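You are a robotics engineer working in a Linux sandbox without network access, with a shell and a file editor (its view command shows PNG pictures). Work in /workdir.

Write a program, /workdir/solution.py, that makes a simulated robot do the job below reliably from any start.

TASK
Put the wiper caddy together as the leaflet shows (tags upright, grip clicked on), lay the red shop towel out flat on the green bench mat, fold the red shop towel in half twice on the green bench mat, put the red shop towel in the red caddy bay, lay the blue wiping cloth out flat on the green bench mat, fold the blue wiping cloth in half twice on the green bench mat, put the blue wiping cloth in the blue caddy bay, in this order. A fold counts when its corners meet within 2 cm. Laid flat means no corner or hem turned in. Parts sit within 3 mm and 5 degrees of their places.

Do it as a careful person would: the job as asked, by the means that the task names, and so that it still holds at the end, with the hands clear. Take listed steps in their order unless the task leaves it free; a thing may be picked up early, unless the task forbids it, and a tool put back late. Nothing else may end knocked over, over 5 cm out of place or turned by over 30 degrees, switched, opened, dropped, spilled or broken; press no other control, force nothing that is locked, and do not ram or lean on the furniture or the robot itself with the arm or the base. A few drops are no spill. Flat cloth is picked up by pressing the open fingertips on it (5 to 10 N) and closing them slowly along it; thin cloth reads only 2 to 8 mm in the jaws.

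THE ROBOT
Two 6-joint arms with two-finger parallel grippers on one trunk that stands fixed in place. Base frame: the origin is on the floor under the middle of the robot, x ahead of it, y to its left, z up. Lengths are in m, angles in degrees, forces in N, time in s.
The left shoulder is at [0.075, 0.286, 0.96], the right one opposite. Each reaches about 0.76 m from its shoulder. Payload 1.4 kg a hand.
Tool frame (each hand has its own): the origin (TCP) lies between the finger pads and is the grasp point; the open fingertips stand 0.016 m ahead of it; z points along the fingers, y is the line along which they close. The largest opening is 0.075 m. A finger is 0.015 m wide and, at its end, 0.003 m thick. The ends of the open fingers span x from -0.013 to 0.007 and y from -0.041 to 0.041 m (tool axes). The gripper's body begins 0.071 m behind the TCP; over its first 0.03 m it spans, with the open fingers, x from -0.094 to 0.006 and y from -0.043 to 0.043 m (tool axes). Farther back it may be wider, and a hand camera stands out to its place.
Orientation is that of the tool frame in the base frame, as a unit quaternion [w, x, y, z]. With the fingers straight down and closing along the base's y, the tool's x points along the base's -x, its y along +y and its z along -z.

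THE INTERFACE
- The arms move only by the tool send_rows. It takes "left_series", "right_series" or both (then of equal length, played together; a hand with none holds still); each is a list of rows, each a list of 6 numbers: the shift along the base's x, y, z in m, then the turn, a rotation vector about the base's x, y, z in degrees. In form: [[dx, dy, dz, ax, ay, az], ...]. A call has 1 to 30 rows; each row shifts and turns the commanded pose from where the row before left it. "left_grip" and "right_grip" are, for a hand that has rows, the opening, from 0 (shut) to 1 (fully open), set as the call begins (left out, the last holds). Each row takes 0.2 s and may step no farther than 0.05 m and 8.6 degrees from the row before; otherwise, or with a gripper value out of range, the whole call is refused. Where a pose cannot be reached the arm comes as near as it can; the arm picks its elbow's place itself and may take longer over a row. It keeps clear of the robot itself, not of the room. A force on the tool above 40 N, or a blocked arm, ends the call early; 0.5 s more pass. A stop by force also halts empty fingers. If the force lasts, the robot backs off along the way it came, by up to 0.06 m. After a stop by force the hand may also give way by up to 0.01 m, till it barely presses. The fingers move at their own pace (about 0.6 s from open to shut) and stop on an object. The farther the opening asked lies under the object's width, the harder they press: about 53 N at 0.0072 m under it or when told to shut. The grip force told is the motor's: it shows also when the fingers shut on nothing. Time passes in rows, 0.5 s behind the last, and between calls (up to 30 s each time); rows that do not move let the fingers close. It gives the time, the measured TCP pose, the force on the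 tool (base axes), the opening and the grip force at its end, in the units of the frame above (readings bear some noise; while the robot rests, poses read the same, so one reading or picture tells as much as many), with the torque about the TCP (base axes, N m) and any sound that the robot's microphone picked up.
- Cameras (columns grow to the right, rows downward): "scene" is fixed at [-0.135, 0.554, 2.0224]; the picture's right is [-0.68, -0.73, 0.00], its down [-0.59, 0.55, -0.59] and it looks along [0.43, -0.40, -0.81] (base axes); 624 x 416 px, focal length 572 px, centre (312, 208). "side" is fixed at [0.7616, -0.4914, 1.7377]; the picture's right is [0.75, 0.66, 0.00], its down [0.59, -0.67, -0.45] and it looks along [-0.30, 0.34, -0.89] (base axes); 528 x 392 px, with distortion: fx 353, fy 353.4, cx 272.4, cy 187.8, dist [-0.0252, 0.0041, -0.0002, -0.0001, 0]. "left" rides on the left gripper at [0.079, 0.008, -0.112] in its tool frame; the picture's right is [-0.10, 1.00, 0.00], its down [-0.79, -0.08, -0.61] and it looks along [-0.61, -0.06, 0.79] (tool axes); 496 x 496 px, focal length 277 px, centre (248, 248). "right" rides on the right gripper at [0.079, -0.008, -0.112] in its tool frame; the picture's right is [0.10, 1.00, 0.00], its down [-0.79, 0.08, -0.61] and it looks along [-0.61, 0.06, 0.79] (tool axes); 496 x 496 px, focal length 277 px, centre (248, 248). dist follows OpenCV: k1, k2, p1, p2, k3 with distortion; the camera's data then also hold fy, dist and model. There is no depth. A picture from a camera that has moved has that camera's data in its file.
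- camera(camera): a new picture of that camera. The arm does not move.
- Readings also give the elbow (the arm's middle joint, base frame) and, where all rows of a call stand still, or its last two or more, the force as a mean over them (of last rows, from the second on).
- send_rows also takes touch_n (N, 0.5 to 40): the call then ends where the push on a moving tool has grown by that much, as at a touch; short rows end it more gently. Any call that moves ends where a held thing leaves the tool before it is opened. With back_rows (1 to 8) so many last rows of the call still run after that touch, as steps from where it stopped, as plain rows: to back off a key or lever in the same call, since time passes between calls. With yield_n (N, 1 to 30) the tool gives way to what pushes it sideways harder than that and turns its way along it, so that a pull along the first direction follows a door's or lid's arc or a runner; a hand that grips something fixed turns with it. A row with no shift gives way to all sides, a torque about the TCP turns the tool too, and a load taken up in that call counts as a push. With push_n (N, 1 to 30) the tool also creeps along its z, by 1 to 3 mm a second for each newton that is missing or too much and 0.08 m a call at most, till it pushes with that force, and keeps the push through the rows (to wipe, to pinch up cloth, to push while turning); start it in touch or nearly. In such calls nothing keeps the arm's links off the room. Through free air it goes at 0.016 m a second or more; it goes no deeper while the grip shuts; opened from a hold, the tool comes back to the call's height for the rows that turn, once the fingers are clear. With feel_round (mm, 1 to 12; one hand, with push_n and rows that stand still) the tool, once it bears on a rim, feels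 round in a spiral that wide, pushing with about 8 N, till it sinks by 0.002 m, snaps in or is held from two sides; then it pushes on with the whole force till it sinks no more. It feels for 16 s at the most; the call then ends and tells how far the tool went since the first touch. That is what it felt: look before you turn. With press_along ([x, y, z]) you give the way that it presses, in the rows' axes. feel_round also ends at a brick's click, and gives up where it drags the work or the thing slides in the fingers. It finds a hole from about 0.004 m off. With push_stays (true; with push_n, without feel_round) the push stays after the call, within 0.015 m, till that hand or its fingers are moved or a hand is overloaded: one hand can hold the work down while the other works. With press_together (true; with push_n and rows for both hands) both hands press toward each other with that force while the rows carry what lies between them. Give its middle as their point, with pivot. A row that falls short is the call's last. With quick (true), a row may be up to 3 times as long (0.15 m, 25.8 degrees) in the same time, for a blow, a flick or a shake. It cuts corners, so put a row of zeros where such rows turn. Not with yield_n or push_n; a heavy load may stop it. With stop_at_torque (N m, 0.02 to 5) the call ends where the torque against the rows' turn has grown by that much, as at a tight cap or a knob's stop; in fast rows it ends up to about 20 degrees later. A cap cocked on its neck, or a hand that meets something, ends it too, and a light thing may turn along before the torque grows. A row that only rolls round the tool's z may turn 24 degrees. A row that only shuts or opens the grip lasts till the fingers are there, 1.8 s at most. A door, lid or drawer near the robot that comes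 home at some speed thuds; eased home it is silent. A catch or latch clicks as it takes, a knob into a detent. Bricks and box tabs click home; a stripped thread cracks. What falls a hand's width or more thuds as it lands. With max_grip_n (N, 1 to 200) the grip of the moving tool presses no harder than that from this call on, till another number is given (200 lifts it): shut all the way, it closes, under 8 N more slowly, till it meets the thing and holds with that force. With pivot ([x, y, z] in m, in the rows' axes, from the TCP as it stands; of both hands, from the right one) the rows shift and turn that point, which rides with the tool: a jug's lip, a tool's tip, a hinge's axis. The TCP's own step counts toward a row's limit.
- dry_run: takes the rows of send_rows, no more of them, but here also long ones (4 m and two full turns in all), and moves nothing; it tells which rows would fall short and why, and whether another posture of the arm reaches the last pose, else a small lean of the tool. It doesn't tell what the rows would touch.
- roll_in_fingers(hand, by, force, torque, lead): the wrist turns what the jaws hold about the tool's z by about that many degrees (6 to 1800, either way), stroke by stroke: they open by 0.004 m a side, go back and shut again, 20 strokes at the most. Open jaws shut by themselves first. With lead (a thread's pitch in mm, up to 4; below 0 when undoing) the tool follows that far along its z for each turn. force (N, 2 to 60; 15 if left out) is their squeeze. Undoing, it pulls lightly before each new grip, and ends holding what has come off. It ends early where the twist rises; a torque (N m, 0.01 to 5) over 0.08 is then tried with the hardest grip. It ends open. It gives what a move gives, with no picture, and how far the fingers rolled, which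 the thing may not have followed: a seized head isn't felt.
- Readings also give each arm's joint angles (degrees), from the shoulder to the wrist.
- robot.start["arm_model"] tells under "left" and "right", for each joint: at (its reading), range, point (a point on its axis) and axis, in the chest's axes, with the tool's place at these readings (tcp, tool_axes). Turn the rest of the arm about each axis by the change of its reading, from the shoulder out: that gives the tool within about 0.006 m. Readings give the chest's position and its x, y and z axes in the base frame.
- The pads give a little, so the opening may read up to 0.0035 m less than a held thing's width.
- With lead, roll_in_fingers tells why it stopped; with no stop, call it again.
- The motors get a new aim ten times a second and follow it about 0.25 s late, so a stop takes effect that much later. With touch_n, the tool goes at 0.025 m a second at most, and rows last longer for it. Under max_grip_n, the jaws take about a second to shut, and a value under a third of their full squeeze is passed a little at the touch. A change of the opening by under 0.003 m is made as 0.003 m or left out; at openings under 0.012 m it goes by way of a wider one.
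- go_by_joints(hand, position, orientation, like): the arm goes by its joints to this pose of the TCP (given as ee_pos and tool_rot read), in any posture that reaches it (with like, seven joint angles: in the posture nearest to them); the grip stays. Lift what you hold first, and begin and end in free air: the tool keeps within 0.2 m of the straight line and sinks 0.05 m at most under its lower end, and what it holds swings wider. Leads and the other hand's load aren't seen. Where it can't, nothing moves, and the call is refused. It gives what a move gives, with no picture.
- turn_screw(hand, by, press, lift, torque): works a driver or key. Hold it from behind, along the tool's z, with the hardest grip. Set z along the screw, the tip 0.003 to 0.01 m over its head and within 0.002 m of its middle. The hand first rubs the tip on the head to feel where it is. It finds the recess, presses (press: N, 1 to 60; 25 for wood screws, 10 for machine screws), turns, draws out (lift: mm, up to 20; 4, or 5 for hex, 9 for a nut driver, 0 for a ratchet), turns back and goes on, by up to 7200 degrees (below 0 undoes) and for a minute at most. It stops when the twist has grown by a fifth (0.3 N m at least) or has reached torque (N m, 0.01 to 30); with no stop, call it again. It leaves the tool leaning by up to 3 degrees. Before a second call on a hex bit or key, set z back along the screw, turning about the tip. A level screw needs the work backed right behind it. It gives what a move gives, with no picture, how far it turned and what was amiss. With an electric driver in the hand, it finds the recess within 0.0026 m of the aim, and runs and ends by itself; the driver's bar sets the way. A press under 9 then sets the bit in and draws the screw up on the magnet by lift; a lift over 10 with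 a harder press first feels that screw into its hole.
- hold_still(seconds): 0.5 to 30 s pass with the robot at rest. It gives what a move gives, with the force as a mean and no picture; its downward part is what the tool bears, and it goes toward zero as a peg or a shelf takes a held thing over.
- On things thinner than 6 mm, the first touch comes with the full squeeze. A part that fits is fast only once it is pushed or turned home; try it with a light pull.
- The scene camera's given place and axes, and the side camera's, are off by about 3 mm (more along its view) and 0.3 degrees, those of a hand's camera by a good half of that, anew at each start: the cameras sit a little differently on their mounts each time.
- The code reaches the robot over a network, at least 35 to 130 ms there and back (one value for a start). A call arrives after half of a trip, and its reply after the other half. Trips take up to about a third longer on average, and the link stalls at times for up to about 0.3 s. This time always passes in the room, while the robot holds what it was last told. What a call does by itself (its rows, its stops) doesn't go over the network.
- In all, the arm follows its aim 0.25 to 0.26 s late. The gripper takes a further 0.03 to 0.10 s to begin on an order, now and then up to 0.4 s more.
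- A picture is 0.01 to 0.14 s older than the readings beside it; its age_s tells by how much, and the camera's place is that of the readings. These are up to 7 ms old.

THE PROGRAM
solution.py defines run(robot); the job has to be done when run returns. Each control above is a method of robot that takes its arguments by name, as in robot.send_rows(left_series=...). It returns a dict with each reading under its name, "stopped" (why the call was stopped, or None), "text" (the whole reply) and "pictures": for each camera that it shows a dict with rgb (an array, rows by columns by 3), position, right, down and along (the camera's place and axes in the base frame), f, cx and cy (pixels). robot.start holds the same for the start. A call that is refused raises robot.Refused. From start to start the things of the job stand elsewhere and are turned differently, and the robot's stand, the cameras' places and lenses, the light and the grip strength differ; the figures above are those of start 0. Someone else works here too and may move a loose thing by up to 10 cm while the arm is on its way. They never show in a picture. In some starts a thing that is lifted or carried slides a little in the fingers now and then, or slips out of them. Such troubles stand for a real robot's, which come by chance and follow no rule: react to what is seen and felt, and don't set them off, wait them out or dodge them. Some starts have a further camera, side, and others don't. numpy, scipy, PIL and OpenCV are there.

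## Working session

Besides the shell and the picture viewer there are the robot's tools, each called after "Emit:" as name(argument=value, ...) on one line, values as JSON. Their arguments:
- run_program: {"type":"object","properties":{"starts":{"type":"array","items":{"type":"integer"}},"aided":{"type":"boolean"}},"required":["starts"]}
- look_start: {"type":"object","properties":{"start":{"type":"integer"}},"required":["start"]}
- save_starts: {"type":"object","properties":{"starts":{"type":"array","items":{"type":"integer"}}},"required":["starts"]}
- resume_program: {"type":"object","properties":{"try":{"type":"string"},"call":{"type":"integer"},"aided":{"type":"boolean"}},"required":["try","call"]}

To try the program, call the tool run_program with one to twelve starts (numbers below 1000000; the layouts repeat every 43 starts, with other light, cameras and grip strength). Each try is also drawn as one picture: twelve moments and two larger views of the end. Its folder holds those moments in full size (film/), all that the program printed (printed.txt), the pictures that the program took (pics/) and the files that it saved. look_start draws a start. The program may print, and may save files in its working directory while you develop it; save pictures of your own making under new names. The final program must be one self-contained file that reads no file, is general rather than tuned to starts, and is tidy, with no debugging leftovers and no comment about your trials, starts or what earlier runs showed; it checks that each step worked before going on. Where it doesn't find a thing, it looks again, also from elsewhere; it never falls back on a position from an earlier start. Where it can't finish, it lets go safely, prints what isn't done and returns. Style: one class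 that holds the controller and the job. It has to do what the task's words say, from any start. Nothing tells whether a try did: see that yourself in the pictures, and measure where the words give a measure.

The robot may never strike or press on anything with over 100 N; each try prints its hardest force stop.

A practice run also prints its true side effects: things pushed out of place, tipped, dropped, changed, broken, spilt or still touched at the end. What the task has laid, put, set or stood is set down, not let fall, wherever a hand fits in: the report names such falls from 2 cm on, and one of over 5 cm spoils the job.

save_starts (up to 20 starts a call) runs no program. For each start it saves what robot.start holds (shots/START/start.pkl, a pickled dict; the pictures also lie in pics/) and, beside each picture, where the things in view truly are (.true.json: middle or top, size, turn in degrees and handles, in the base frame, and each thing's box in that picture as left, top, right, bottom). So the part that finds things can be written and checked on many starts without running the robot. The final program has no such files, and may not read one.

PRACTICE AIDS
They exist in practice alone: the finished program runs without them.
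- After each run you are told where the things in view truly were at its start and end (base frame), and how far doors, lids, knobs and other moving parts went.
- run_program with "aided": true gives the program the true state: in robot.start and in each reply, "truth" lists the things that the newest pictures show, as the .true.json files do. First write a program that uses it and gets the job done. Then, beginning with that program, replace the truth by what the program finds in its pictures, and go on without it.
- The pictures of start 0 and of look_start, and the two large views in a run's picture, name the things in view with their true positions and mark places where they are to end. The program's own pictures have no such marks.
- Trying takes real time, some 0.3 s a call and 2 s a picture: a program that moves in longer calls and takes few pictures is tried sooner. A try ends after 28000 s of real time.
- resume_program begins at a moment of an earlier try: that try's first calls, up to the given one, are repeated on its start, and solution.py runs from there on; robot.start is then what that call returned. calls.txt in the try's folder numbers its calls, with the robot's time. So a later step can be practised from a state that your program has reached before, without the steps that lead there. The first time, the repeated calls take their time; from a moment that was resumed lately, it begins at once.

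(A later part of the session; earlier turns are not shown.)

```bash
cd /workdir; cat src/50_fold.py
```

```text
    # ------------------------------------------------------------ spreading a cloth

    def draw_out(self, cloth):
        """Lift a heap by a jutting corner and trail it across the mat; gives the places where it was let go."""
        hand = 'left' if cloth['middle'][1] > 0.0 else 'right'
        choices = []
        for corner in cloth['corners']:
            for cost, poses, _ in self.pinch_stances(hand, cloth, corner['point'] + 0.02 * corner['inward'], 0.05)[:1]:
                merit = length(corner['point'] - cloth['middle']) + 0.06 * corner_merit(corner) - 0.012 * cost
                choices.append((merit + self.random.normal(0, 0.005), poses))
        choices = choices or self.pinch_stances(hand, cloth, cloth['middle'], 0.05)[:1]
        if not choices:
            raise RuntimeError(f"the {cloth['colour']} cloth is out of reach")
        return self.trail_over_mat(hand, max(choices, key=lambda choice: choice[0])[1][0], cloth['middle'])

    def trail_over_mat(self, hand, pose, middle):
        """Pinch a cloth with one hand and trail it across the mat; gives the places where it was let go."""
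        self.park(OTHER[hand])
        self.plan({hand: pose})
        if self.pinch({hand: pose}, middle, 0.05):
            side = SIDE[hand]
            route = [at_height(0.6 * middle + 0.4 * pose[0][:2], 0.4), (0, -0.13 * side, 0.41),
                     (0, 0.12 * side, 0.06), (0, 0.01 + 0.15 * side, 0.026)]
            self.move({hand: [self.reach_down(hand, point) for point in route]})
        self.let_go([hand], 0.05)
        return [self.tips(hand)[:2]]

    def plan_lay(self, cloth, handled):
        """Both hands' poses for pinching the ends of a hem, one not handled just now if possible,
        and the way along x (1 or -1) that this hem faces; the poses are None if there is no such pair."""
        hems = [(merit * 0.45 ** sum(any(length(end['point'] - place) < 0.07 for place in handled) for end in ends), *ends)
                for merit, *ends in likely_hems(cloth)]
        best, plan = 0, (None, 0)
        swing = 100 if cloth['area'] < 0.045 or hem_faults(cloth)[2][1::2].min() > 0.015 else 55
        for merit, a, b in sorted(hems, key=lambda hem: -hem[0])[:5]:
            along = unit(b['point'] - a['point'])
            inward = np.array([-along[1], along[0]])
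            ends = [end['point'] + 0.018 * end['inward'] + (PINCH_WIDTH / 2 + OVERHANG - 0.013) * inward for end in (a, b)]
            for left, right in (ends, ends[::-1]):
                if merit > best and abs(wrap(heading(left - right) - 90)) < swing:
                    poses, cost = self.best_stance({
                        'left': self.pinch_stances('left', cloth, left, PINCH_WIDTH, heading(right - left)),
                        'right': self.pinch_stances('right', cloth, right, PINCH_WIDTH, heading(left - right))})
                    if merit / (1 + 0.1 * cost) > best:
                        best = merit / (1 + 0.1 * cost)
                        plan = {hand: path[0] for hand, path in poses.items()}, np.sign(cross(inward, right - left))
        return plan

    def lay_out(self, cloth, grips, way):
        """Lift the cloth by the ends of a hem, pull that taut and trail the cloth onto the mat. The hands then
        draw back, so that the hem comes to lie outward. Gives the places where the cloth was let go."""
        self.plan(grips)
        if not self.pinch(grips, cloth['middle']):
            self.put_down(HANDS)
            return [pose[0][:2] for pose in grips.values()]
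        line = self.tips('left') - self.tips('right')
        swing = wrap(90 - heading(line))
        yaws = {hand: np.clip(self.wrist_state(hand, grips[hand])[3] + swing + 28 * SIDE[hand], -85, 85) - 28 * SIDE[hand]
                for hand in HANDS}
        leans = {'left': 16 * (yaws['left'] < -60), 'right': 6 * (yaws['right'] > 60)}
        landing = np.array([np.clip(self.bench[0][0] + way * 0.16, 0.245, 0.58) - self.bench[0][0],
                            max(0, length(line) - 0.24) / 2, 0])
        ahead, hanging, width = way * X, CLOTH_SIDE - PINCH_WIDTH - OVERHANG, min(length(line), 0.3)
        trail = dict.fromkeys(HANDS, 0)

        def step(back, height, tilt=0):
            return {hand: shifted(self.over_cloth(hand, landing - back * ahead + SIDE[hand] * width / 2 * Y, height,
                                                  yaws[hand], leans[hand], tilt * ahead), trail[hand]) for hand in HANDS}

        self.follow([{hand: shifted(self.aim(hand), 0.08 * Z) for hand in HANDS}, step(0.22, hanging + 0.07)])
        trail = {hand: self.trail(hand) * [1, 0, 1] for hand in HANDS}
        for _ in range(5):
            width += 0.025
            self.follow([step(0.22, hanging + 0.07)], speed=0.1)
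            reached = length(self.tips('left') - self.tips('right'))
            if width - reached > 0.015 or width > 0.3:
                break
        width = reached + 0.012
        say('PINCH width', round(reached, 3), [self.opening(hand) for hand in HANDS], way, yaws)
        laid = self.follow([step(0.24, hanging + 0.015), step(0.195, hanging - 0.02), step(0.025, 0.035, -15), step(0, 0.018, -15),
                            step(0.014, 0.008, -12), step(0.022, 0.005, -6), step(0.03, 0.004)], speed=0.16)
        if not laid:
            self.put_down(HANDS)
        elif reached > 0.215 and max(map(self.opening, HANDS)) < 0.0032:
            trail, width = dict.fromkeys(HANDS, 0), reached
            self.press(step(0.03, 0), 3)
            self.set_fingers(dict.fromkeys(HANDS, PINCH_WIDTH + 0.004))
            self.lift_off(HANDS)
        else:
            say('NOWIPE')
            self.let_go(HANDS)
        return [np.array([0.11 * way, 0.12 * side]) for side in (1, -1)]

    def stretch(self, cloth, way, drag=0.0):
        """Slide the hem that faces this way along x outward, keeping it taut, until the cloth is drawn tight
        and then dragged so much farther; tells whether the hands could do that."""
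        first, second, third, fourth = np.roll(hem_faults(cloth)[0], 2 - int(way), 0)
        sides = [second - first, third - second, fourth - third, first - fourth]
        turned = np.mean([wrap(heading(side), 90) for side in sides])
        outward, along = way * toward(turned / 2)[:2], way * toward(turned / 2 + 90)[:2]
        goal = way * np.clip(way * ((third + fourth) / 2 + (CLOTH_SIDE + drag) * outward),
                             [CLOTH_SIDE / 2 - 0.012, -0.016], [MAT_HALF - 0.006, 0.016]) - 0.006 * outward
        for opening in (0.064, 0.0):
            stances = {}
            for hand, tip, end in zip(HANDS[::-int(way)], (first, second), (-along, along)):
                inner = cloth['outline'][length(cloth['outline'] - tip + 0.085 * end).argmin()]
                start = tip + (0.007 + opening / 2) * unit(inner - tip) - 0.006 * outward
                finish = goal + (CLOTH_SIDE / 2 - 0.002 - opening / 2) * end
                points = [start, finish - 0.85 * ((finish - start) @ outward) * outward, finish]
                square = wrap(heading(inner - tip) + 90, 180)
                stances[hand] = self.stances(hand, [(abs(off) / 120, square + off, points)
                                                    for off in ([0] if opening else range(-105, 106, 15))], opening)
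            paths = self.best_stance(stances, 0.017)[0]
            if paths:
                return self.stroke(paths, opening, 5.0 if opening else 3.5)
        return False

    def pull_apart(self, cloth):
        """Slide the ends of the shorter side hem apart until it is tight; tells whether the hands could do that."""
        tips, _, short, _ = hem_faults(cloth)
        tips = tips[:2] if short[0] > short[2] else tips[2:]
        along = unit(tips[1] - tips[0])
        inside = 0.012 * np.array([-along[1], along[0]])
        middle = np.clip(tips.mean(0), [-0.015, -1], [0.015, 1])
        routes = [[tip + inside - 0.006 * end, middle + inside + (CLOTH_SIDE / 2 - 0.004) * end]
                  for tip, end in zip(tips, (-along, along))]
        paths = min((self.best_stance({hand: self.stances(hand, [(abs(yaw) / 150, yaw, route) for yaw in range(-120, 121, 20)], 0.0)
                                       for hand, route in zip(hands, routes)}, 0.017)
                     for hands in (HANDS, HANDS[::-1])), key=lambda choice: choice[1])[0]
        return paths is not None and self.stroke(paths, 0.0, 3.5)

    def smooth(self, cloth, way, strokes):
        """The next stroke for a cloth that was laid down by the hem that faces this way; tells whether one was made."""
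        short = hem_faults(cloth)[2]
        if strokes == 0:
            say('ACT S', int(-way), 4)
            return self.stretch(cloth, -way, 0.012)
        if strokes < 3 and short[::2].max() > 0.01 and self.random.random() < 0.7:
            say('ACT S', 0, 9)
            return self.pull_apart(cloth)
        return strokes == 1 and (say('ACT S', int(way), 4) or self.stretch(cloth, way))

    def spread(self, cloth):
        """Lay a cloth out flat on the mat; gives it as it then lies."""
        colour, handled, way, strokes = cloth['colour'], [], 0, 0
        for _ in range(SPREAD_STEPS):
            if lies_flat(cloth):
                return cloth
            tips, blunt, short, dent = hem_faults(cloth)
            whole = cloth['area'] > 0.042 and blunt.max() < 0.018 and abs(short[1::2]).max() < 0.03
            if abs(cloth['middle']).max() > MAT_HALF:
                handled, way = self.draw_out(cloth), 0
            elif whole and way and self.smooth(cloth, way, strokes):
                strokes += 1
            else:
                grips, way = self.plan_lay(cloth, handled)
                say('ACT lay', int(way))
                handled, strokes = self.lay_out(cloth, grips, way) if grips else self.draw_out(cloth), 0
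            cloth = self.survey(colour) or self.fetch_back(colour)
        raise RuntimeError(f'the {colour} cloth does not come to lie flat')

    # ------------------------------------------------------------ folding and stowing

    def fold_once(self, cloth):
        """Lift the flat cloth by the middle of its left and right hems, and trail it onto the mat away from the robot."""
        corners = cloth_corners(cloth)
        ends = {'left': corners[:2].mean(0) - [0.002, 0], 'right': corners[2:].mean(0) - [0.002, 0]}
        inward = {hand: unit(ends[OTHER[hand]] - ends[hand]) for hand in HANDS}
        grips = self.best_stance({hand: self.stances(hand, [(0, heading(inward[hand]), [ends[hand] + 0.017 * inward[hand]])], PINCH_WIDTH)
                                  for hand in HANDS})[0]
        if grips is None:
            return False
        self.plan({hand: path[0] for hand, path in grips.items()})
        if not self.pinch({hand: path[0] for hand, path in grips.items()}, cloth['middle']):
            return self.put_down(HANDS)
        width = length(self.tips('left') - self.tips('right'))
        hanging, spine = (CLOTH_SIDE - PINCH_WIDTH) / 2, np.clip(0.455 - self.bench[0][0], -0.02, 0.12)
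        trail = dict.fromkeys(HANDS, 0)

        def step(along, height, tilt=0, stretch=0.012):
            return {hand: shifted(self.over_cloth(hand, (spine + along, 0.015 + SIDE[hand] * (width + stretch) / 2), height,
                                                  -90 * SIDE[hand], 11 + 7 * SIDE[hand], tilt * X), trail[hand]) for hand in HANDS}

        self.follow([{hand: shifted(self.aim(hand), 0.11 * Z) for hand in HANDS}, step(-hanging - 0.045, hanging + 0.02)], speed=0.12)
        self.shot('up1')
        trail = {hand: self.trail(hand) * [1, 0, 1] for hand in HANDS}
        self.follow([step(-hanging - 0.04, hanging + 0.006), step(0.01 - hanging, hanging - 0.015),
                     step(-0.03, 0.03, 35), step(0, 0.006, 35)], speed=0.1)
        held = self.holds_cloth(HANDS)
        self.follow([step(0, 0.009, 35, 0)], openings=dict.fromkeys(HANDS, 0.016), rest=1)
        self.follow([step(0.02, 0.025, 35, 0), step(0.02, 0.1, 18, 0)], speed=0.1)
        return held

    def take_hems(self, colour, hem, ahead):
        """Pinch both hems of the strip with the right hand; gives the place, or None if that failed. Fingertips move
        only the layer that they stand on. So they push the upper hem back, raise a ridge in the lower one,
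        draw the upper hem over that ridge again, and pinch the two together."""
        def at(inside, height=0.0):
            return self.over_cloth('right', hem + inside * ahead, height, heading(ahead), self.hemlean)

        def place():
            return (self.pose('right')[0] - at(0)[0]) @ np.c_[ahead, Z]

        def touch(inside, width):
            self.move({'right': [at(place()[0], 0.02), at(inside - 0.006, 0.02), at(inside, 0.012)]}, speed=0.1, openings={'right': width})
            trail = self.trail('right')
            self.press({'right': at(inside)}, 2.5)
            return trail

        def slide(goal, trail):
            way = np.sign(goal - place()[0])
            self.move({'right': shifted(self.pushing('right', at(goal), 2 * (0.6 * way * ahead - Z)), trail)}, speed=0.05)
            for _ in range(2):
                if (goal - place()[0]) * way > 0.003:
                    self.shift(['right'], (goal - place()[0]) * ahead, speed=0.05)
            say('PINCH push', round((goal - place()[0]) * 1000, 1))

        def nip(trail, height):
            inside = place()[0]
            self.move({'right': shifted(self.pushing('right', at(inside), -PINCH_FORCE * Z), trail)}, speed=0.05)
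            self.set_fingers({'right': 0.0})
            self.move({'right': at(inside, height)}, speed=0.08, openings={'right': 0.0})
            return inside

        self.hover({'right': at(HEM_HOLD)}, self.w1)
        lower, upper = hem_edges(self.picture('right'), colour, hem, ahead)
        overshoot = 0.0
        for _ in range(9):
            aim = (lower + HEM_HOLD if upper - lower > HEM_STEP else upper + 0.016) - overshoot
            trail = touch(aim, self.w1)
            inside, rise = place()
            overshoot = (overshoot + inside - aim) / 2
            lower, upper = hem_edges(self.picture('right'), colour, hem + np.clip(rise, -0.003, 0.002) * Z, ahead)
            say('PINCH probe', *(np.round(np.array([inside - lower, upper - lower, lower, rise, overshoot, aim]) * 1000, 1)))
            if lower > 0.025:
                break
            if upper - lower <= HEM_STEP and inside > upper + 0.008:
                slide(inside + HEM_STEP + 0.009 - (upper - lower), trail)
            elif lower + 0.005 < inside < upper - 0.002:
                inside = nip(trail, 0.008)
                say('PINCH inner', self.opening('right'))
                if self.opening('right') < FOUR_LAYERS:
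                    self.set_fingers({'right': self.w2}); self.shot('open', ['right'])
                    trail = touch(upper + 0.008, self.w2); self.shot('on', ['right'])
                    slide(lower + self.back, trail); self.shot('back', ['right'])
                    inside = place()[0]
                    self.move({'right': shifted(self.pose('right'), 0.004 * Z)}, speed=0.05)
                    self.set_fingers({'right': 0.0}); self.shot('shut', ['right'])
                self.move({'right': at(inside, 0.025)}, speed=0.08)
                view = self.picture('right')
                below = hem + (lower + 0.004) * ahead + np.linspace(-0.01, 0.01, 9)[:, None] * np.cross(Z, ahead)
                say('PINCHH', self.opening('right'), sample(view[colour], project(view, below))); self.corners('hem')
                if self.opening('right') >= FOUR_LAYERS and sample(view[colour], project(view, below)).mean() < 0.3:
                    return hem + inside * ahead
                break
        self.put_down(['right'])
        return None

    def fold_again(self, cloth):
        """Lift the strip by the middle of its hems and of its spine, and trail it onto the mat toward the right."""
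        corners = np.c_[cloth_corners(cloth), np.full(4, CLOTH_TOP)]
        left = unit(corners[0] + corners[1] - corners[2] - corners[3])
        ahead, yaw = np.cross(left, Z), heading(left) - 90
        stances = self.stances('left', [(0, yaw, [corners[::3].mean(0) - 0.028 * ahead])], PINCH_WIDTH)
        if not stances:
            return False
        far = stances[0][1][0]
        self.park('left')
        hem = self.take_hems(cloth['colour'], corners[1:3].mean(0), ahead)
        if hem is None:
            return False
        turns = sorted(itertools.product(range(0, 61, 5), range(0, 46, 5), range(-30, 31, 15)),
                       key=lambda choice: np.hypot(choice[0], choice[1] - 20) + 0.7 * abs(choice[2]))
        aside = (shifted(self.on_cloth(hem, tipped(-tilt * left) @ hand_rotation(yaw + skew, lean)), 0.005 * Z)
                 for tilt, lean, skew in turns)
        aside = next((pose for pose in aside if self.room('right', pose) > 2 and self.arm_gap({'right': pose, 'left': far}) > 0.014
                      and self.trunk_gap('right', pose) > 0.025 and self.gap_to_things('right', pose, 0) > 0.008), None)
        if aside is None:
            say('PINCH no room')
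            return self.put_down(['right'])
        self.move({'right': [shifted(self.aim('right'), -0.01 * Z), aside],
                   'left': [shifted(far, 0.03 * ahead + 0.15 * left + 0.15 * Z), shifted(far, 0.015 * ahead + 0.05 * left + 0.03 * Z)]},
                  openings={'left': PINCH_WIDTH + 0.002})
        self.move({'left': shifted(far, 0.016 * Z)}, speed=0.1)
        for attempt in range(3):
            self.press({'left': far}, PINCH_FORCE + 1)
            self.set_fingers({'left': 0.0})
            if self.holds_cloth(['left']):
                break
            self.move({'left': shifted(far, 0.02 * Z)}, speed=0.1)
            self.move({'left': shifted(far, 0.016 * Z)}, openings={'left': PINCH_WIDTH + 0.008}, rest=1)
        say('PINCHS', self.opening('left'), self.wrist_state('right', aside).round(), self.wrist_state('left', far).round(), self.wrist_state('left', self.pose('left')).round()); self.shot('spine', ['left'])
        if not self.holds_cloth(HANDS):
            return self.put_down(HANDS)
        width, middle = length(self.tips('right') - self.tips('left')), (self.tips('right') + self.tips('left')) / 2
        hanging, end = (CLOTH_SIDE - PINCH_WIDTH) / 2, 0.02

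        def step(along, height, tilt, stretch=self.taut):
            return {'right': self.over_cloth('right', (middle[0] - (width + stretch) / 2, end - along), height, 0, 20, -tilt * Y),
                    'left': self.over_cloth('left', (middle[0] + (width + stretch) / 2, end - along), height, 0, 2, (45 - tilt) * Y)}

        held = self.follow([step(end - middle[1], 0.03, 30), step(end - middle[1], 0.11, 30), step(-hanging - 0.05, hanging + 0.02, 30)],
                           speed=0.1, openings=dict.fromkeys(HANDS, 0.0))
        self.shot('up2', ['right'])
        if not (held and self.follow([step(-hanging - 0.045, hanging + 0.006, 30), step(0.015 - hanging, hanging - 0.02, 35),
                                      step(-0.03, 0.03, 55), step(0, 0.008, 55)], speed=0.1)):
            return self.put_down(HANDS)
        say('PINCH down', [self.wrist_state(h, self.pose(h)).round() for h in HANDS], self.arm_gap({}), self.gap_to_things('right', self.pose('right'), 0.02))
        held = self.holds_cloth(HANDS)
        self.follow([step(0, 0.011, 55, 0)], openings=dict.fromkeys(HANDS, 0.02), rest=1)
        self.follow([step(0.025, 0.025, 55, 0), step(0.025, 0.1, 40, 0)], speed=0.1)
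        return held

    def scoop(self, cloth):
        """Slide a finger of the right hand under the spine of the folded cloth and grip all its layers."""
        corners = np.c_[cloth_corners(cloth), np.full(4, MAT_TOP)]
        left = unit(corners[0] + corners[1] - corners[2] - corners[3])
        spine = corners[2:].mean(0) - SCOOP_ASIDE * np.cross(left, Z)

        def blade(inside, height, tilt, opening=0.05):
            rotation = tipped(-tilt * left) @ hand_rotation(heading(left) - 90)
            return spine + inside * left + height * Z + rotation @ [0, opening / 2 + 0.003, -FINGERTIP - 0.002], rotation

        tilt = next((tilt for tilt in range(66, 44, -3) if self.room('right', blade(-0.007, 0, tilt)) > 2
                     and self.gap_to_things('right', blade(-0.007, 0, tilt), 0.05) > 0.004), None)
        if tilt is None:
            return False
        self.park('left')
        self.move({'right': [blade(-0.007, 0.09, tilt), blade(-0.007, 0.008, tilt)]}, openings={'right': 0.05}, max_grip_n=200)
        trail = self.trail('right')
        self.move({'right': shifted(blade(-0.007, -0.003, tilt), trail)}, speed=0.03)
        off = self.pose('right')[0] - blade(-0.007, 0, tilt)[0]
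        say('PINCH scoop', tilt, trail, off); self.shot('scoop', ['right'])
        trail[2] += off[2]
        self.move({'right': [shifted(blade(inside, height, tilt), trail) for inside, height in ((-0.004, 0.0015), (self.deep, 0.003))]}, speed=0.06)
        self.shot('in', ['right'])
        self.move({'right': shifted(blade(self.deep, 0.014, tilt - 8), trail)}, speed=0.06)
        self.move({'right': shifted(blade(self.deep + 0.002, 0.026, tilt - 16, 0.0), trail)}, speed=0.05, openings={'right': 0.0}, rest=1)
        say('PINCHE', self.opening('right')); self.shot('shut', ['right'])
        return self.holds_cloth(['right']) or self.put_down(['right'])

    def stow(self, cloth):
        """Carry the folded cloth by its spine, and trail it over the wall into its bay."""
        def step(y, height, tilt):
            point = carried(self.caddy, [BAY_X[cloth['colour']] - SCOOP_ASIDE, y, 0])
            return {'right': self.over_cloth('right', point, height, heading(self.caddy[1][:, 0]), 6, -tilt * self.caddy[1][:, 1])}

        if not self.scoop(cloth):
            return False
        self.empty_bays = [bay for bay in self.empty_bays if bay != cloth['colour']]
        held = self.follow([step(0.28, 0.07, 40), step(0.19, 0.13, 35), step(0.11, 0.14, 35)], speed=0.12)
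        self.shot('over', ['right', 'scene'])
        held = held and self.follow([step(0.06, 0.115, 40), step(0.015, 0.075, 40)], speed=0.08)
        self.shot('rim', ['right', 'scene'])
        held = held and self.follow([step(-0.015, 0.04, 38), step(-0.04, 0.022, 33)], speed=0.06) and self.holds_cloth(['right'])
        self.shot('down', ['right', 'scene'])
        self.set_fingers({'right': 0.017})
        self.move({'right': [shifted(self.aim('right'), rise * Z - 0.012 * self.caddy[1][:, 1]) for rise in (0.022, 0.14)]}, speed=0.1)
        return held

    def lies_in_bay(self, colour):
        """Whether the cloth is seen to lie folded within its bay."""
        floor = bay_floor(self.caddy, colour)
        self.move({'right': self.view_pose('right', floor[0], 0.36, heading(floor[1][:, 0]), 0)}, openings={'right': 0.0})
        view = self.look('right')
        tag = covered(view, [box_corners(self.seat_of(colour + ' tag'), PART_SIZE[colour + ' tag'])])
        cloth = cloth_shape(colour, [{**view, colour: view[colour] > tag}])
        if cloth is None:
            return False
        outline = carried(inverse(floor), np.c_[cloth['outline'], np.zeros(len(cloth['outline']))])[:, :2]
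        say('BAY', outline.min(0), outline.max(0), cloth['area']); self.corners('bay')
        return np.all(abs(outline) < [0.097, 0.105]) and np.ptp(outline[:, 0]) < 0.175 and 0.0175 < cloth['area'] < 0.028

    def fetch_back(self, colour):
        """Take a cloth out of its bay and onto the mat; gives it as it then lies."""
        for attempt in range(3):
            middle = bay_floor(self.caddy, colour)[0][:2] + 0.015 * attempt * Y[:2]
            for _, poses, _ in self.stances('right', [(0, yaw, [middle]) for yaw in range(-180, 180, 15)], 0.05)[:1]:
                self.trail_over_mat('right', poses[0], middle)
            cloth = self.survey(colour)
            if cloth:
                return cloth
        raise RuntimeError(f'the {colour} cloth is not to be found')

    def put_away(self, colour):
        """Lay a cloth flat, fold it twice and put it in its bay. A step that leaves the cloth as it was
        is tried once more; where one comes out wrong, the cloth is laid flat again."""
        cloth, folds, tries, misses = self.whole_cloth(colour, []), 0, 0, 0
        while misses < FOLD_MISSES:
            if folds == 0:
                self.pics = False
                cloth = self.spread(cloth or self.fetch_back(colour))
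                self.pics = True
            say('ACT', ('fold1', 'fold2', 'stow')[folds])
            done = (self.fold_once, self.fold_again, self.stow)[folds](cloth)
            if done and folds == 2 and self.lies_in_bay(colour):
                return
            cloth, slack = self.survey(colour), self.slack + 0.0007 * misses
            if done and folds < 2 and cloth and lies_folded(cloth, folds + 1, slack):
                folds, tries = folds + 1, 0
            elif tries == 0 and cloth and lies_folded(cloth, folds, slack):
                tries, misses = 1, misses + 1
            else:
                folds, tries, misses = 0, 0, misses + 1
        raise RuntimeError(f'the {colour} cloth does not come to lie folded in its bay')
```

```bash
cd /workdir; cat src/10_head.py
```

```text
"""Assemble the wiper caddy, then spread, fold and stow the two cloths.

Places are in metres in the bench frame: its origin is on the bench top under
the middle of the green mat, x runs away from the robot, y to its left, z up.
A pose is a pair (position, rotation matrix).
"""
import itertools
import re
from functools import partial

import cv2
import numpy as np
from scipy.ndimage import gaussian_filter1d, maximum_filter1d
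from scipy.optimize import least_squares, minimize
from scipy.spatial.transform import Rotation

HANDS = ('left', 'right')
SIDE = {'left': 1, 'right': -1}
OTHER = {'left': 'right', 'right': 'left'}
X, Y, Z = np.eye(3)

# The robot.
FINGERS_DOWN = np.diag([-1.0, 1.0, -1.0])
ARM_FOOT = np.array([0.06, 0.3, 0.96])
SHOULDER_OFFSET, UPPER_ARM, WRIST_LINK = 0.02, 0.264, 0.074
FOREARM = np.array([0.245, 0.0, 0.06])
WRIST_TO_TCP = np.array([0.044, 0.0, 0.1663])
TOOL_IN_WRIST = np.array([[0.0, 0.0, 1.0], [0.0, 1.0, 0.0], [-1.0, 0.0, 0.0]])
JOINT_RANGE = np.radians([[-148, 173], [-88, 118], [30, 175], [-88, 88], [2, 178], [-118, 118]])
JOINT_STIFFNESS = np.array([80.0, 80.0, 80.0, 10.0, 10.0, 10.0])
TRUNK_FRONT, TRUNK_TOP, NEAREST_REACH = 0.16, 0.9, 0.17
STEADY_ELBOW = np.radians(47)
FULL_OPENING = 0.075
FINGERTIP = 0.016
# Balls (x, y, z in the tool frame, radius) that cover the fingers, the gripper and its camera.
HAND_BALLS = np.array([[-0.003, 0, 0.0, 0.018], [-0.02, 0, -0.03, 0.03], [-0.02, 0.025, -0.065, 0.03],
                       [-0.02, -0.025, -0.065, 0.03], [-0.072, 0.025, -0.065, 0.03], [-0.072, -0.025, -0.065, 0.03],
                       [-0.048, 0, -0.11, 0.036], [-0.048, 0, -0.16, 0.036], [0.03, 0, -0.118, 0.014],
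                       [0.077, 0, -0.118, 0.018]])
FINGER_OUTLINE = np.array([[0.004, 0, 0.018], [0.004, 0.003, 0.018], [0.003, 0.029, -0.056], [0.003, 0.029, -0.07],
                           [0.003, 0, -0.07], [-0.05, 0, -0.028], [-0.095, 0, -0.045]])
BODY_OUTLINE = np.array([[0.003, 0, -0.052], [0.003, 0.05, -0.052], [0.0, 0.05, -0.11], [0.0, 0, -0.11]])
# Spread of the terms that make up an arm's pose error, as error_terms() orders them.
ERROR_SPREAD = np.r_[[0.03] * 6, [0.01] * 3, [0.012] * 2, [0.0025] * 3, 0.0023, [0.0005] * 5,
                     [0.012] * 3, [0.003] * 12, [0.0005] * 3]
POSE_NOISE = np.r_[[0.0007] * 3, [0.0015] * 3]

# The bench, the mat, the caddy and the leaflet.
BENCH_HEIGHT = 0.74
MAT_HALF, MAT_TOP, MAT_COLOUR = 0.165, 0.002, np.array([0.65, 1.0, 0.8])
PATCH_HALF, PATCH_TOP = np.array([0.06, 0.065]), 0.005
BAY_X = {'red': -0.0972, 'blue': 0.0972}
CADDY_HALF, CADDY_TOP = np.array([0.193, 0.1]), 0.05
CADDY_WALLS = [((0, 0.0985, 0), (0.386, 0.003, 0.05)), ((0, -0.0985, 0), (0.386, 0.003, 0.05)),
               ((0.1915, 0, 0), (0.003, 0.2, 0.05)), ((-0.1915, 0, 0), (0.003, 0.2, 0.05))]
LEAFLET_SIZE, LEAFLET_LEAN = (0.02, 0.42, 0.306), 30

# The caddy's parts: their sizes, how high their feet are in their stands, and how much of them a stand hides.
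PART_SIZE = {'divider': (0.192, 0.005, 0.084), 'grip': (0.09, 0.024, 0.026),
             'red tag': (0.06, 0.004, 0.07), 'blue tag': (0.06, 0.004, 0.07)}
PART_FOOT = {'divider': 0.006, 'grip': 0.0, 'red tag': 0.006, 'blue tag': 0.006}
STAND_DEPTH = 0.02
# Where their feet belong in the caddy's frame (place and yaw), and how high above that they begin to go in.
PART_SEAT = {'divider': ((0, 0, 0.004), 90), 'grip': ((0, 0, 0.074), 90),
             'red tag': ((-0.0997, 0.1028, 0.004), 0), 'blue tag': ((0.0997, 0.1028, 0.004), 0)}
PART_MOUTH = {'divider': 0.046, 'grip': 0.014, 'red tag': 0.032, 'blue tag': 0.032}
# How far they may be rolled over when they have fallen, the likeliest first.
PART_ROLLS = {'divider': (90, 70, 50, 25), 'grip': (78, 180), 'red tag': (90, 65, 45, 20), 'blue tag': (90, 65, 45, 20)}
PART_MATCH = 0.36
CARRY_HEIGHT = 0.19
# What the right hand looks at to find them, and its yaw for each.
OVERVIEW = (((0.0, -0.12, 0), 20), ((0.2, -0.08, 0), 20), ((0.25, -0.35, 0), -5), ((0.15, -0.48, 0), -45), ((-0.04, -0.5, 0), -75))

# The cloths, and the part of the bench that is mapped to find them.
CLOTH_SIDE, CLOTH_TOP = 0.27, 0.004
FOLDED_SIZE = CLOTH_SIDE / np.array([(1, 1), (2, 1), (2, 2)])
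PINCH_WIDTH, PINCH_FORCE = 0.036, 7.0
OVERHANG, HEM_HOLD, HEM_STEP, SCOOP_ASIDE, FOUR_LAYERS = 0.01, 0.0075, 0.0105, 0.015, 0.0037
SPREAD_STEPS, FOLD_MISSES = 50, 9
MAP_LOW, MAP_HIGH, MAP_STEP = np.array([-0.3, -0.46]), np.array([0.38, 0.6]), 0.0015


# ---------------------------------------------------------------- geometry

def unit(vector):
    vector = np.asarray(vector, float)
    return vector / (np.linalg.norm(vector, axis=-1, keepdims=True) + 1e-12)


def length(vector):
    return np.linalg.norm(vector, axis=-1)


def cross(a, b):
    return a[..., 0] * b[..., 1] - a[..., 1] * b[..., 0]


def turn(axis, degrees):
    return from_rotvec(np.radians(degrees) * unit(axis))


def from_rotvec(vector):
    return cv2.Rodrigues(np.asarray(vector, float))[0]


def to_rotvec(rotation):
    return Rotation.from_matrix(rotation).as_rotvec()


def heading(vector):
    return np.degrees(np.arctan2(vector[1], vector[0]))


def toward(degrees):
    return np.array([np.cos(np.radians(degrees)), np.sin(np.radians(degrees)), 0.0])


def wrap(degrees, period=360):
    return (degrees + period / 2) % period - period / 2


def at_height(point, z):
    return np.array([point[0], point[1], z])


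def shifted(pose, shift):
    return pose[0] + shift, pose[1]


def compose(outer, inner):
    return outer[0] + outer[1] @ inner[0], outer[1] @ inner[1]


def inverse(pose):
    return -pose[1].T @ pose[0], pose[1].T


def carried(pose, points):
    """Points given in the frame of the pose, in the outer frame."""
    return np.asarray(points, float) @ pose[1].T + pose[0]


def nudged(pose, twist, about=None):
    """The pose shifted by twist[:3] and turned by twist[3:] about a point (its origin if left out)."""
    about = pose[0] if about is None else about
    rotation = from_rotvec(twist[3:6])
    return about + twist[:3] + rotation @ (pose[0] - about), rotation @ pose[1]


def twist_between(start, end):
    return np.r_[end[0] - start[0], to_rotvec(end[1] @ start[1].T)]


def hand_rotation(yaw, lean=0.0, lean_heading=None):
    """Fingers down and turned by yaw, then with their tips swung out toward lean_heading."""
    lean_heading = yaw if lean_heading is None else lean_heading
    return turn(toward(lean_heading - 90), lean) @ turn(Z, yaw) @ FINGERS_DOWN


def tipped(tilt):
    """The rotation that tips the upright toward a level vector by as many degrees as that is long."""
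    return from_rotvec(np.radians(np.cross(Z, tilt)))


def swing_and_yaw(rotation):
    """Split a hand's rotation into the swing from straight down (a rotation vector) and the yaw."""
    swing = unit(np.cross(-Z, rotation[:, 2])) * np.arccos(np.clip(-rotation[2, 2], -1, 1))
    return swing, heading(-(from_rotvec(-swing) @ rotation)[:, 0])


def bay_floor(caddy, colour):
    """The pose of the middle of a bay's coloured floor."""
    return compose(caddy, (np.array([BAY_X[colour], 0, PATCH_TOP]), np.eye(3)))


def jacobian(function, x):
    value = function(x)
    return value, np.stack([(function(x + 1e-6 * e) - value) / 1e-6 for e in np.eye(len(x))], 1)


# ---------------------------------------------------------------- the arms, in the robot's base frame

def arm_joints(hand, pose):
    """The joint angles for a tool pose, and the least room to a limit (below 0: out of reach)."""
    side = SIDE[hand]
    wrist = pose[0] - pose[1] @ WRIST_TO_TCP - ARM_FOOT * [1, side, 1]
    azimuth = np.arctan2(wrist[1], wrist[0])
    c, s = np.cos(azimuth), np.sin(azimuth)
    m = np.array([[c, s, 0], [-s, c, 0], [0, 0, 1]]) @ pose[1] @ TOOL_IN_WRIST.T
    pitch, sway, roll = np.arctan2(-m[2, 0], m[0, 0]), np.arcsin(np.clip(m[1, 0], -1, 1)), np.arctan2(-m[1, 2], m[1, 1])
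    out = np.hypot(wrist[0], wrist[1]) - SHOULDER_OFFSET - WRIST_LINK * np.cos(pitch)
    up = wrist[2] + WRIST_LINK * np.sin(pitch)
    forearm = length(FOREARM)
    stretch = (out ** 2 + up ** 2 - UPPER_ARM ** 2 - forearm ** 2) / (2 * UPPER_ARM * forearm)
    bend = np.arccos(np.clip(stretch, -1, 1))
    shoulder = np.arctan2(out, up) - np.arctan2(forearm * np.sin(bend), UPPER_ARM + forearm * np.cos(bend))
    elbow = bend + np.arctan2(FOREARM[2], FOREARM[0])
    q = np.array([-side * azimuth, shoulder, elbow, pitch - shoulder - elbow + np.pi / 2,
                  np.pi / 2 + side * sway, -side * roll])
    return q, min((q - JOINT_RANGE[:, 0]).min(), (JOINT_RANGE[:, 1] - q).min(), 1.5 * (1 - stretch))


def arm_axes(hand, q):
    """The direction of each joint's axis, a point on it, and the tool's pose."""
    side = SIDE[hand]
    base = from_rotvec(-side * q[0] * Z)
    upper = base @ from_rotvec(q[1] * Y)
    fore = upper @ from_rotvec((q[2] - np.pi / 2) * Y)
    link = fore @ from_rotvec(q[3] * Y)
    wrist = link @ from_rotvec(side * (q[4] - np.pi / 2) * Z)
    points = np.cumsum([ARM_FOOT * [1, side, 1], SHOULDER_OFFSET * base[:, 0], UPPER_ARM * upper[:, 2],
                        fore @ FOREARM, WRIST_LINK * link[:, 0], 0.035 * wrist[:, 0]], axis=0)
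    axes = np.array([-side * Z, base[:, 1], base[:, 1], base[:, 1], side * link[:, 2], -side * wrist[:, 0]])
    tool = wrist @ from_rotvec(-side * q[5] * X) @ TOOL_IN_WRIST
    return axes, points, (points[4] + tool @ WRIST_TO_TCP, tool)


def arm_balls(hand, pose):
    """The centres and radii of balls that cover the hand and then the arm."""
    axes, points, _ = arm_axes(hand, arm_joints(hand, pose)[0])
    raised = points[2] + 0.05 * unit(np.cross(points[3] - points[2], axes[2]))
    centres = np.vstack([carried(pose, HAND_BALLS[:, :3]), points[4] + 0.066 * SIDE[hand] * axes[4],
                         np.linspace(points[3], raised, 6), np.linspace(points[2], points[1], 5)])
    return centres, np.r_[HAND_BALLS[:, 3], 0.046, 0.052, [0.056] * 5, 0.066, [0.056] * 4]


def ball_gap(a, b):
    return (length(a[0][:, None] - b[0][None]) - a[1][:, None] - b[1][None]).min()


def jaw_points(pose, opening):
    """Points all over both fingers and the gripper's body."""
    body = np.array(list(itertools.product((-0.094, 0.006), (0, 0.043), (-0.071, -0.101))))
    ends = np.vstack([list(itertools.combinations(corners, 2)) for corners in (FINGER_OUTLINE + opening / 2 * Y, body)])
    half = np.linspace(ends[:, 0], ends[:, 1], 9).reshape(-1, 3)
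    return carried(pose, np.r_[half, half * [1, -1, 1]])


def box_corners(foot, size):
    return carried(foot, np.array(list(itertools.product((-0.5, 0.5), (-0.5, 0.5), (0, 1)))) * size)


def box_gap(points, foot, size):
    """How far points lie outside a box, given by the pose under its middle and its size."""
    off = abs(carried(inverse(foot), points) - size[2] / 2 * Z) - np.array(size) / 2
    return length(np.maximum(off, 0)) + np.minimum(off.max(-1), 0)


def error_terms(hand, pose, play):
    """How the true tool moves off its reading (6 x n) with each source of error: joint zeros,
    the arm's mounting, the hand's mounting, backlash, sag under weight and eccentric encoders."""
    q = arm_joints(hand, pose)[0]
    axes, points, _ = arm_axes(hand, q)
    joints = np.c_[np.cross(axes, pose[0] - points), axes]
    masses = np.array([1.3, 1.0, 0.45, 0.4, 0.7])
    centres = np.r_[(points[1:4] + points[2:5]) / 2, [points[5], points[5] + 0.05 * pose[1][:, 2]]]
    loads = [2 * masses[i - 1:] @ np.cross(centres[i - 1:] - points[i], -Z) @ axes[i] for i in (1, 2, 3)]
    nothing = np.zeros((3, 3))
    return np.vstack([joints, np.eye(3, 6), np.c_[np.cross([X, Y], pose[0] - points[0]), [X, Y]],
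                      np.c_[nothing, pose[1].T], joints * play[:, None], joints[1:4] * np.c_[loads],
                      joints * np.sin(q)[:, None], joints * np.cos(q)[:, None], np.c_[pose[1].T, nothing]]).T


# ---------------------------------------------------------------- pictures

def project(view, points, camera=None):
    """The pixels at which a picture shows the points."""
    position, rotation = camera or view['camera']
    local = (np.asarray(points, float) - position) @ rotation
    flat = local[..., :2] / np.maximum(local[..., 2:], 1e-3)
    square = np.minimum((flat ** 2).sum(-1, keepdims=True), 2)
    return flat * (1 + square * (view['lens'][0] + square * view['lens'][1])) * view['focus'] + view['centre']


def rays(view, pixels, camera=None):
    bent = (np.asarray(pixels, float) - view['centre']) / view['focus']
    flat = bent
    for _ in range(3 if view['lens'].any() else 0):
        square = (flat ** 2).sum(-1, keepdims=True)
        flat = bent / (1 + square * (view['lens'][0] + square * view['lens'][1]))
    return unit(np.concatenate([flat, np.ones(flat.shape[:-1] + (1,))], -1) @ (camera or view['camera'])[1].T)


def on_plane(view, pixels, z, camera=None):
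    """The points at height z that a picture shows at the pixels."""
    position = (camera or view['camera'])[0]
    direction = rays(view, pixels, camera)
    return position + direction * ((z - position[2]) / np.minimum(direction[..., 2], -1e-3))[..., None]


def sample(image, pixels, outside=0):
    """The image's values between pixels."""
    pixels = np.asarray(pixels, np.float32)
    count = pixels.size // 2
    grid = np.resize(pixels, (count // 1024 + 1, 1024, 2))
    values = cv2.remap(image, grid, None, cv2.INTER_LINEAR, borderMode=cv2.BORDER_CONSTANT, borderValue=[outside] * 3)
    return values.reshape((-1,) + image.shape[2:])[:count].reshape(pixels.shape[:-1] + image.shape[2:])


def disc(radius):
    return cv2.getStructuringElement(cv2.MORPH_ELLIPSE, (2 * radius + 1, 2 * radius + 1))


def colour_masks(rgb):
    r, g, b = np.moveaxis(cv2.GaussianBlur(rgb.astype(np.float32), (0, 0), 0.8) + 4, 2, 0)
    masks = {'green': (g > 1.18 * r) & (g > 1.07 * b),
             'red': (r > 1.3 * g) & (r > 1.3 * b) & (r - g > 2.2 * (g - b)),
             'blue': (b > 1.42 * r) & (b > 1.17 * g)}
    return {name: mask.astype(np.uint8) for name, mask in masks.items()}


def white_balance(rgb):
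    """The gains that give the mat its own colour; None if the picture shows too little of it."""
    mat = rgb[cv2.erode(colour_masks(rgb)['green'] * (rgb[..., 1] > 45), disc(4)) > 0]
    return (MAT_COLOUR / np.median(mat / mat[:, 1:2], 0)).astype(np.float32) if len(mat) > 2000 else None


def outline_points(view, mask, spacing=3):
    """Points on a mask's outline, exact to a part of a pixel, where a light grey lies beyond it."""
    mask = cv2.morphologyEx(mask, cv2.MORPH_OPEN, disc(1))
    lines = [c[::spacing, 0] for c in cv2.findContours(mask, cv2.RETR_LIST, cv2.CHAIN_APPROX_NONE)[0] if len(c) > 30]
    points = np.vstack(lines + [np.zeros((0, 2))])
    points = points[((points > 5) & (points < np.array(mask.shape[::-1]) - 6)).all(1)]
    if not len(points):
        return points
    soft = cv2.GaussianBlur(mask.astype(np.float32), (0, 0), 2)
    normals = -unit(sample(np.dstack([cv2.Sobel(soft, -1, 1, 0), cv2.Sobel(soft, -1, 0, 1)]), points))
    sideways = normals[:, None, ::-1] * [1, -1]
    for _ in range(3):
        across = points[:, None] + np.linspace(-3.5, 3.5, 15)[:, None] * normals[:, None]
        profile = sum(sample(view['image'], across + k * sideways) for k in (-1, 0, 1)) / 3
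        beyond = profile[:, -2:].mean(1)
        contrast = profile[:, :2].mean(1) - beyond
        inside = ((profile - beyond[:, None]) * contrast[:, None]).sum(2) / (length(contrast)[:, None] ** 2 + 1e-6)
        offset = inside[:, 2:-2].sum(1) / 2 - 2.75
        points = points + np.clip(offset, -2, 2)[:, None] * normals
    grey = (beyond.min(1) > 70) & (beyond.max(1) < 1.3 * beyond.min(1))
    return points[grey & (abs(offset) < 0.6) & (length(contrast) > 30)]


def rectangle_misfit(view, pixels, camera, place, half):
    """How far (in pixels) outline points lie off the edge of a level rectangle."""
    points = on_plane(view, pixels, place[0][2], camera)
    off = (abs(carried(inverse(place), points)[:, :2]) - half).max(1)
    return off / length(points - camera[0]) * view['focus'][0]


def robust_fit(misfit, covariance, scales):
    """Gauss-Newton fit from a prior that shuts out ever more of the strays; gives the
    solution, the information that the picture holds about it, and the misfit left."""
    prior = np.linalg.inv(covariance)
    x = np.zeros(len(prior))
    for scale in scales:
        off, slope = jacobian(misfit, x)
        weighted = slope.T / (1 + (off / scale) ** 2) ** 2 / scale ** 2
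        information = weighted @ slope
        x = x - np.linalg.solve(information + prior, weighted @ off + prior @ x)
    return x, information, misfit(x)


def covered(view, bodies):
    """The part of a picture that convex bodies, each given by its corners, cover, with a margin."""
    mask = np.zeros(view['image'].shape[:2], np.uint8)
    for corners in bodies:
        if (unit(corners - view['camera'][0]) @ view['camera'][1][:, 2]).mean() > 0.3:
            cv2.fillConvexPoly(mask, cv2.convexHull(np.clip(project(view, corners), -3000, 3000).astype(np.int32)), 1)
    return cv2.dilate(mask, disc(4))


def hidden_pixels(view, opening, balls):
    """The part of a picture that the camera's own gripper (if it has one) and the arms' balls may hide."""
    bodies = [carried(view['tool'], outline * [1, side, 1]) for side in ((1, -1) if 'tool' in view else ())
              for outline in (FINGER_OUTLINE + [0, opening / 2, 0], BODY_OUTLINE)]
    for centre, radius in balls:
        sight = centre - view['camera'][0]
        across = unit(np.cross(sight, view['camera'][1][:, 0]))
        bodies.append(np.array([centre + radius * turn(sight, angle) @ across for angle in range(0, 360, 30)]))
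    return covered(view, bodies)


def level_grid(low, high, step, z):
    xs, ys = np.arange(low[0], high[0], step), np.arange(low[1], high[1], step)
    return np.stack(np.broadcast_arrays(xs[:, None], ys[None, :], z), -1)


def cloth_shape(colour, views):
    """A cloth as seen from above: its mask on the bench's map, outline, area, middle and corners,
    and the points of the outline beyond which no view has seen; None if there is no cloth."""
    grid = level_grid(MAP_LOW, MAP_HIGH, MAP_STEP, CLOTH_TOP)
    share, known = np.ones(grid.shape[:2], np.float32), np.zeros(grid.shape[:2], bool)
    for view in views:
        pixels = project(view, grid)
        clear = sample(view['clear'].astype(np.float32), pixels) > 0.99
        share = np.where(clear, np.minimum(share, sample(view[colour].astype(np.float32), pixels)), share)
        known |= clear
    mask = cv2.morphologyEx((known & (share > 0.5)).astype(np.uint8), cv2.MORPH_OPEN, disc(1))
    lines = cv2.findContours(cv2.morphologyEx(mask, cv2.MORPH_CLOSE, disc(2)), cv2.RETR_EXTERNAL, cv2.CHAIN_APPROX_NONE)[0]
    line = max(lines, key=cv2.contourArea, default=None)
    if line is None or cv2.contourArea(line) * MAP_STEP ** 2 < 0.005:
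        return None
    mask = cv2.drawContours(np.zeros_like(mask), [line], -1, 1, -1)
    cells = line[:, 0, ::-1]
    outline = even_loop(MAP_LOW + MAP_STEP * cells)
    return {'colour': colour, 'mask': mask, 'outline': outline, 'area': mask.sum() * MAP_STEP ** 2,
            'depth': cv2.distanceTransform(mask, cv2.DIST_L2, 5) * MAP_STEP,
            'middle': grid[mask > 0].mean(0)[:2], 'corners': outline_corners(outline),
            'unseen': (MAP_LOW + MAP_STEP * cells)[cv2.erode(known.astype(np.uint8), disc(2))[tuple(cells.T)] == 0]}


def on_map(image, points):
    return sample(image, ((np.asarray(points)[..., :2] - MAP_LOW) / MAP_STEP)[..., ::-1])


def pinch_spot(cloth, target, yaw, width):
    """The point nearest the target at which both fingertips, that far apart, come down on the cloth."""
    points = level_grid(target - 0.06, target + 0.06, 0.002, 0.0).reshape(-1, 3)
    depth = np.min([on_map(cloth['depth'], points + way * (width / 2 + 0.002) * toward(yaw + 90) + end * toward(yaw))
                    for way in (1, -1) for end in (-0.007, 0.005)], 0)
    return points[np.argmin(length(points[:, :2] - target) + 10 * np.maximum(0.008 - depth, 0)), :2]


def even_loop(points):
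    """A closed line, smoothed, running anticlockwise in steps of one millimetre."""
    points = gaussian_filter1d(points, 1.2, axis=0, mode='wrap')
    if cross(points, np.roll(points, -1, 0)).sum() < 0:
        points = points[::-1]
    points = np.r_[points, points[:1]]
    run = np.r_[0, np.cumsum(length(np.diff(points, axis=0)))]
    return np.stack([np.interp(np.arange(0, run[-1], 0.001), run, axis) for axis in points.T], 1)


def fit_line(points):
    """A point on the best line through the points, and its direction from the first toward the last."""
    middle = points.mean(0)
    direction = np.linalg.svd(points - middle, full_matrices=False)[2][0]
    return middle, direction * np.sign(direction @ (points[-1] - points[0]))


def outline_corners(outline):
    """The jutting corners of an outline, with the direction of both sides and how far each runs straight."""
    back, ahead = outline - np.roll(outline, 14, 0), np.roll(outline, -14, 0) - outline
    bend = np.degrees(np.arctan2(cross(back, ahead), (back * ahead).sum(1)))
    corners = []
    for index in np.flatnonzero((bend > 28) & (bend == maximum_filter1d(bend, 31, mode='wrap'))):
        sides, runs = [], []
        for way in (-1, 1):
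            points = outline[(index + way * np.arange(4, 400)) % len(outline)]
            sides.append(fit_line(points[:28])[1])
            runs.append(next((n for n in range(16, 390, 4)
                              if abs(cross(unit(points[n] - points[0]), points[:n] - points[0])).max() > 0.002 + 2e-5 * n),
                             390) * 0.001)
        corners.append({'index': index, 'point': outline[index], 'sides': sides, 'runs': runs,
                        'inward': unit(sides[0] + sides[1]),
                        'angle': np.degrees(np.arccos(np.clip(sides[0] @ sides[1], -1, 1)))})
    return corners


def corner_merit(corner):
    """How much a corner of the outline looks like a corner of the cloth itself, from 0 to 1."""
    square = np.exp(-((corner['angle'] - 90) / 20) ** 2)
    pointed = np.clip((100 - corner['angle']) / 30, 0, 1)
    return square * np.prod(np.minimum(1, np.array(corner['runs']) / 0.06)) + 0.35 * pointed * (1 - square)


def likely_hems(cloth):
    """Pairs of the outline's corners with their merit, those first that most look like the ends of one hem."""
    hems = []
    for a, b in itertools.permutations(cloth['corners'], 2):
        span = b['point'] - a['point']
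        between = np.roll(cloth['outline'], -a['index'], 0)[:(b['index'] - a['index']) % len(cloth['outline'])]
        bulge = cross(between - a['point'], unit(span)).max()
        share = length(span) / CLOTH_SIDE
        straight = np.exp(-bulge / 0.025) * share ** 2
        if share > 0.4:
            merit = (0.25 + corner_merit(a)) * (0.25 + corner_merit(b)) * (0.15 + straight if share < 1.05 else 0.05)
            hems.append((merit, a, b))
    return sorted(hems, key=lambda hem: -hem[0])


def cloth_corners(cloth):
    """The corners of the four-sided figure that best fits a cloth's outline: far left, near left, near right, far right."""
    outline = cloth['outline']
    yaw = wrap(cv2.minAreaRect(outline.astype(np.float32))[2], 90)
    tips = [(outline @ toward(yaw + 45 + 90 * k)[:2]).argmax() for k in range(4)]
    lines = []
    for first, last in zip(np.roll(tips, 1), tips):
        side = np.roll(outline, -first, 0)[:max((last - first) % len(outline), 12)]
        lines.append(fit_line(side[len(side) // 12:-(len(side) // 12)]))
    return np.array([a + along * cross(b - a, across) / max(cross(along, across), 0.1)
                     for (a, along), (b, across) in zip(lines, lines[1:] + lines[:1])])


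def rectangle_faults(cloth, depth, width):
    """How a cloth's outline differs from a rectangle that lies square to the robot: by how much each side
    is too long (left, near, right, far), how much of each corner is missing, and its deepest dent or bulge."""
    corners, outline = cloth_corners(cloth), cloth['outline']
    sides = np.roll(corners, -1, 0) - corners
    off = cross(outline[:, None] - corners, unit(sides)).max(1)
    return length(sides) - [depth, width] * 2, length(outline[:, None] - corners).min(0), abs(off).max()


def hem_faults(cloth):
    """For a cloth that lies nearly open: its four tips in the order of cloth_corners(), how much of each
    is turned in, and how much too short and how dented the hem is that follows each."""
    outline = cloth['outline']
    yaw = wrap(cv2.minAreaRect(outline.astype(np.float32))[2], 90)
    ends, blunt = [], []
    for k in range(4):
        diagonal = toward(yaw + 45 + 90 * k)[:2]
        out = outline @ diagonal
        ends.append(out.argmax())
        blunt.append(np.ptp(cross(outline[out > out.max() - 0.01], diagonal)) / 2 - 0.012)
    tips = outline[ends]
    hems = np.roll(tips, -1, 0) - tips
    dents = [abs(cross(np.roll(outline, -first, 0)[:(last - first) % len(outline) + 1] - outline[first], unit(hem))).max()
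             for first, last, hem in zip(ends, np.roll(ends, -1), hems)]
    return tips, np.array(blunt), CLOTH_SIDE - length(hems), np.array(dents)


def lies_flat(cloth):
    """Whether a cloth lies on the mat, square to the robot, with no corner or hem turned in."""
    tips, blunt, short, dent = hem_faults(cloth)
    return (blunt.max() < 0.007 and abs(short).max() < 0.01 and dent.max() < 0.009 and abs(tips).max() < MAT_HALF + 0.006
            and abs(wrap(heading(tips[0] - tips[1]), 90)) < 12)


def lies_folded(cloth, folds, slack):
    """Whether a cloth lies square on the mat with the outline that it has after so many clean folds."""
    sides, missing, dent = rectangle_faults(cloth, *FOLDED_SIZE[folds])
    return (sides.min() > -0.008 - slack and sides.max() < 0.011 + slack and missing.max() < 0.007 + 0.003 * folds + slack
            and dent < 0.006 + 0.002 * folds + slack and abs(cloth['outline']).max() < MAT_HALF + 0.003 + slack)


def hem_edges(view, colour, point, inward):
    """How far inward of a point a folded cloth begins, and how far the dark edge of its upper layer lies."""
    reach = np.arange(-0.03, 0.045, 0.0005)
    lines = point + reach[:, None] * inward + np.linspace(-0.013, 0.013, 27)[:, None, None] * np.cross(Z, inward)
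    cloth, light = (sample(image.astype(np.float32), project(view, lines)).reshape(9, 3, -1).mean(1)
                    for image in (view[colour], np.log(view['image'].max(2) + 10)))
    lower = reach[(cloth > 0.5).argmax(1)]
    dark = cv2.morphologyEx(light, cv2.MORPH_BLACKHAT, np.ones((1, 9))) * (reach > lower[:, None] + 0.003)
    for line in (1, 2, 3, 4):
        dark[line] += maximum_filter1d(dark[line - 1], 5)
        dark[8 - line] += maximum_filter1d(dark[9 - line], 5)
    say('PINCH edges', (lower * 1000).round(1), dark[4].max().round(2))
    return np.median(lower), reach[dark[4].argmax()] if dark[4].max() > 0.55 else np.median(lower)
```

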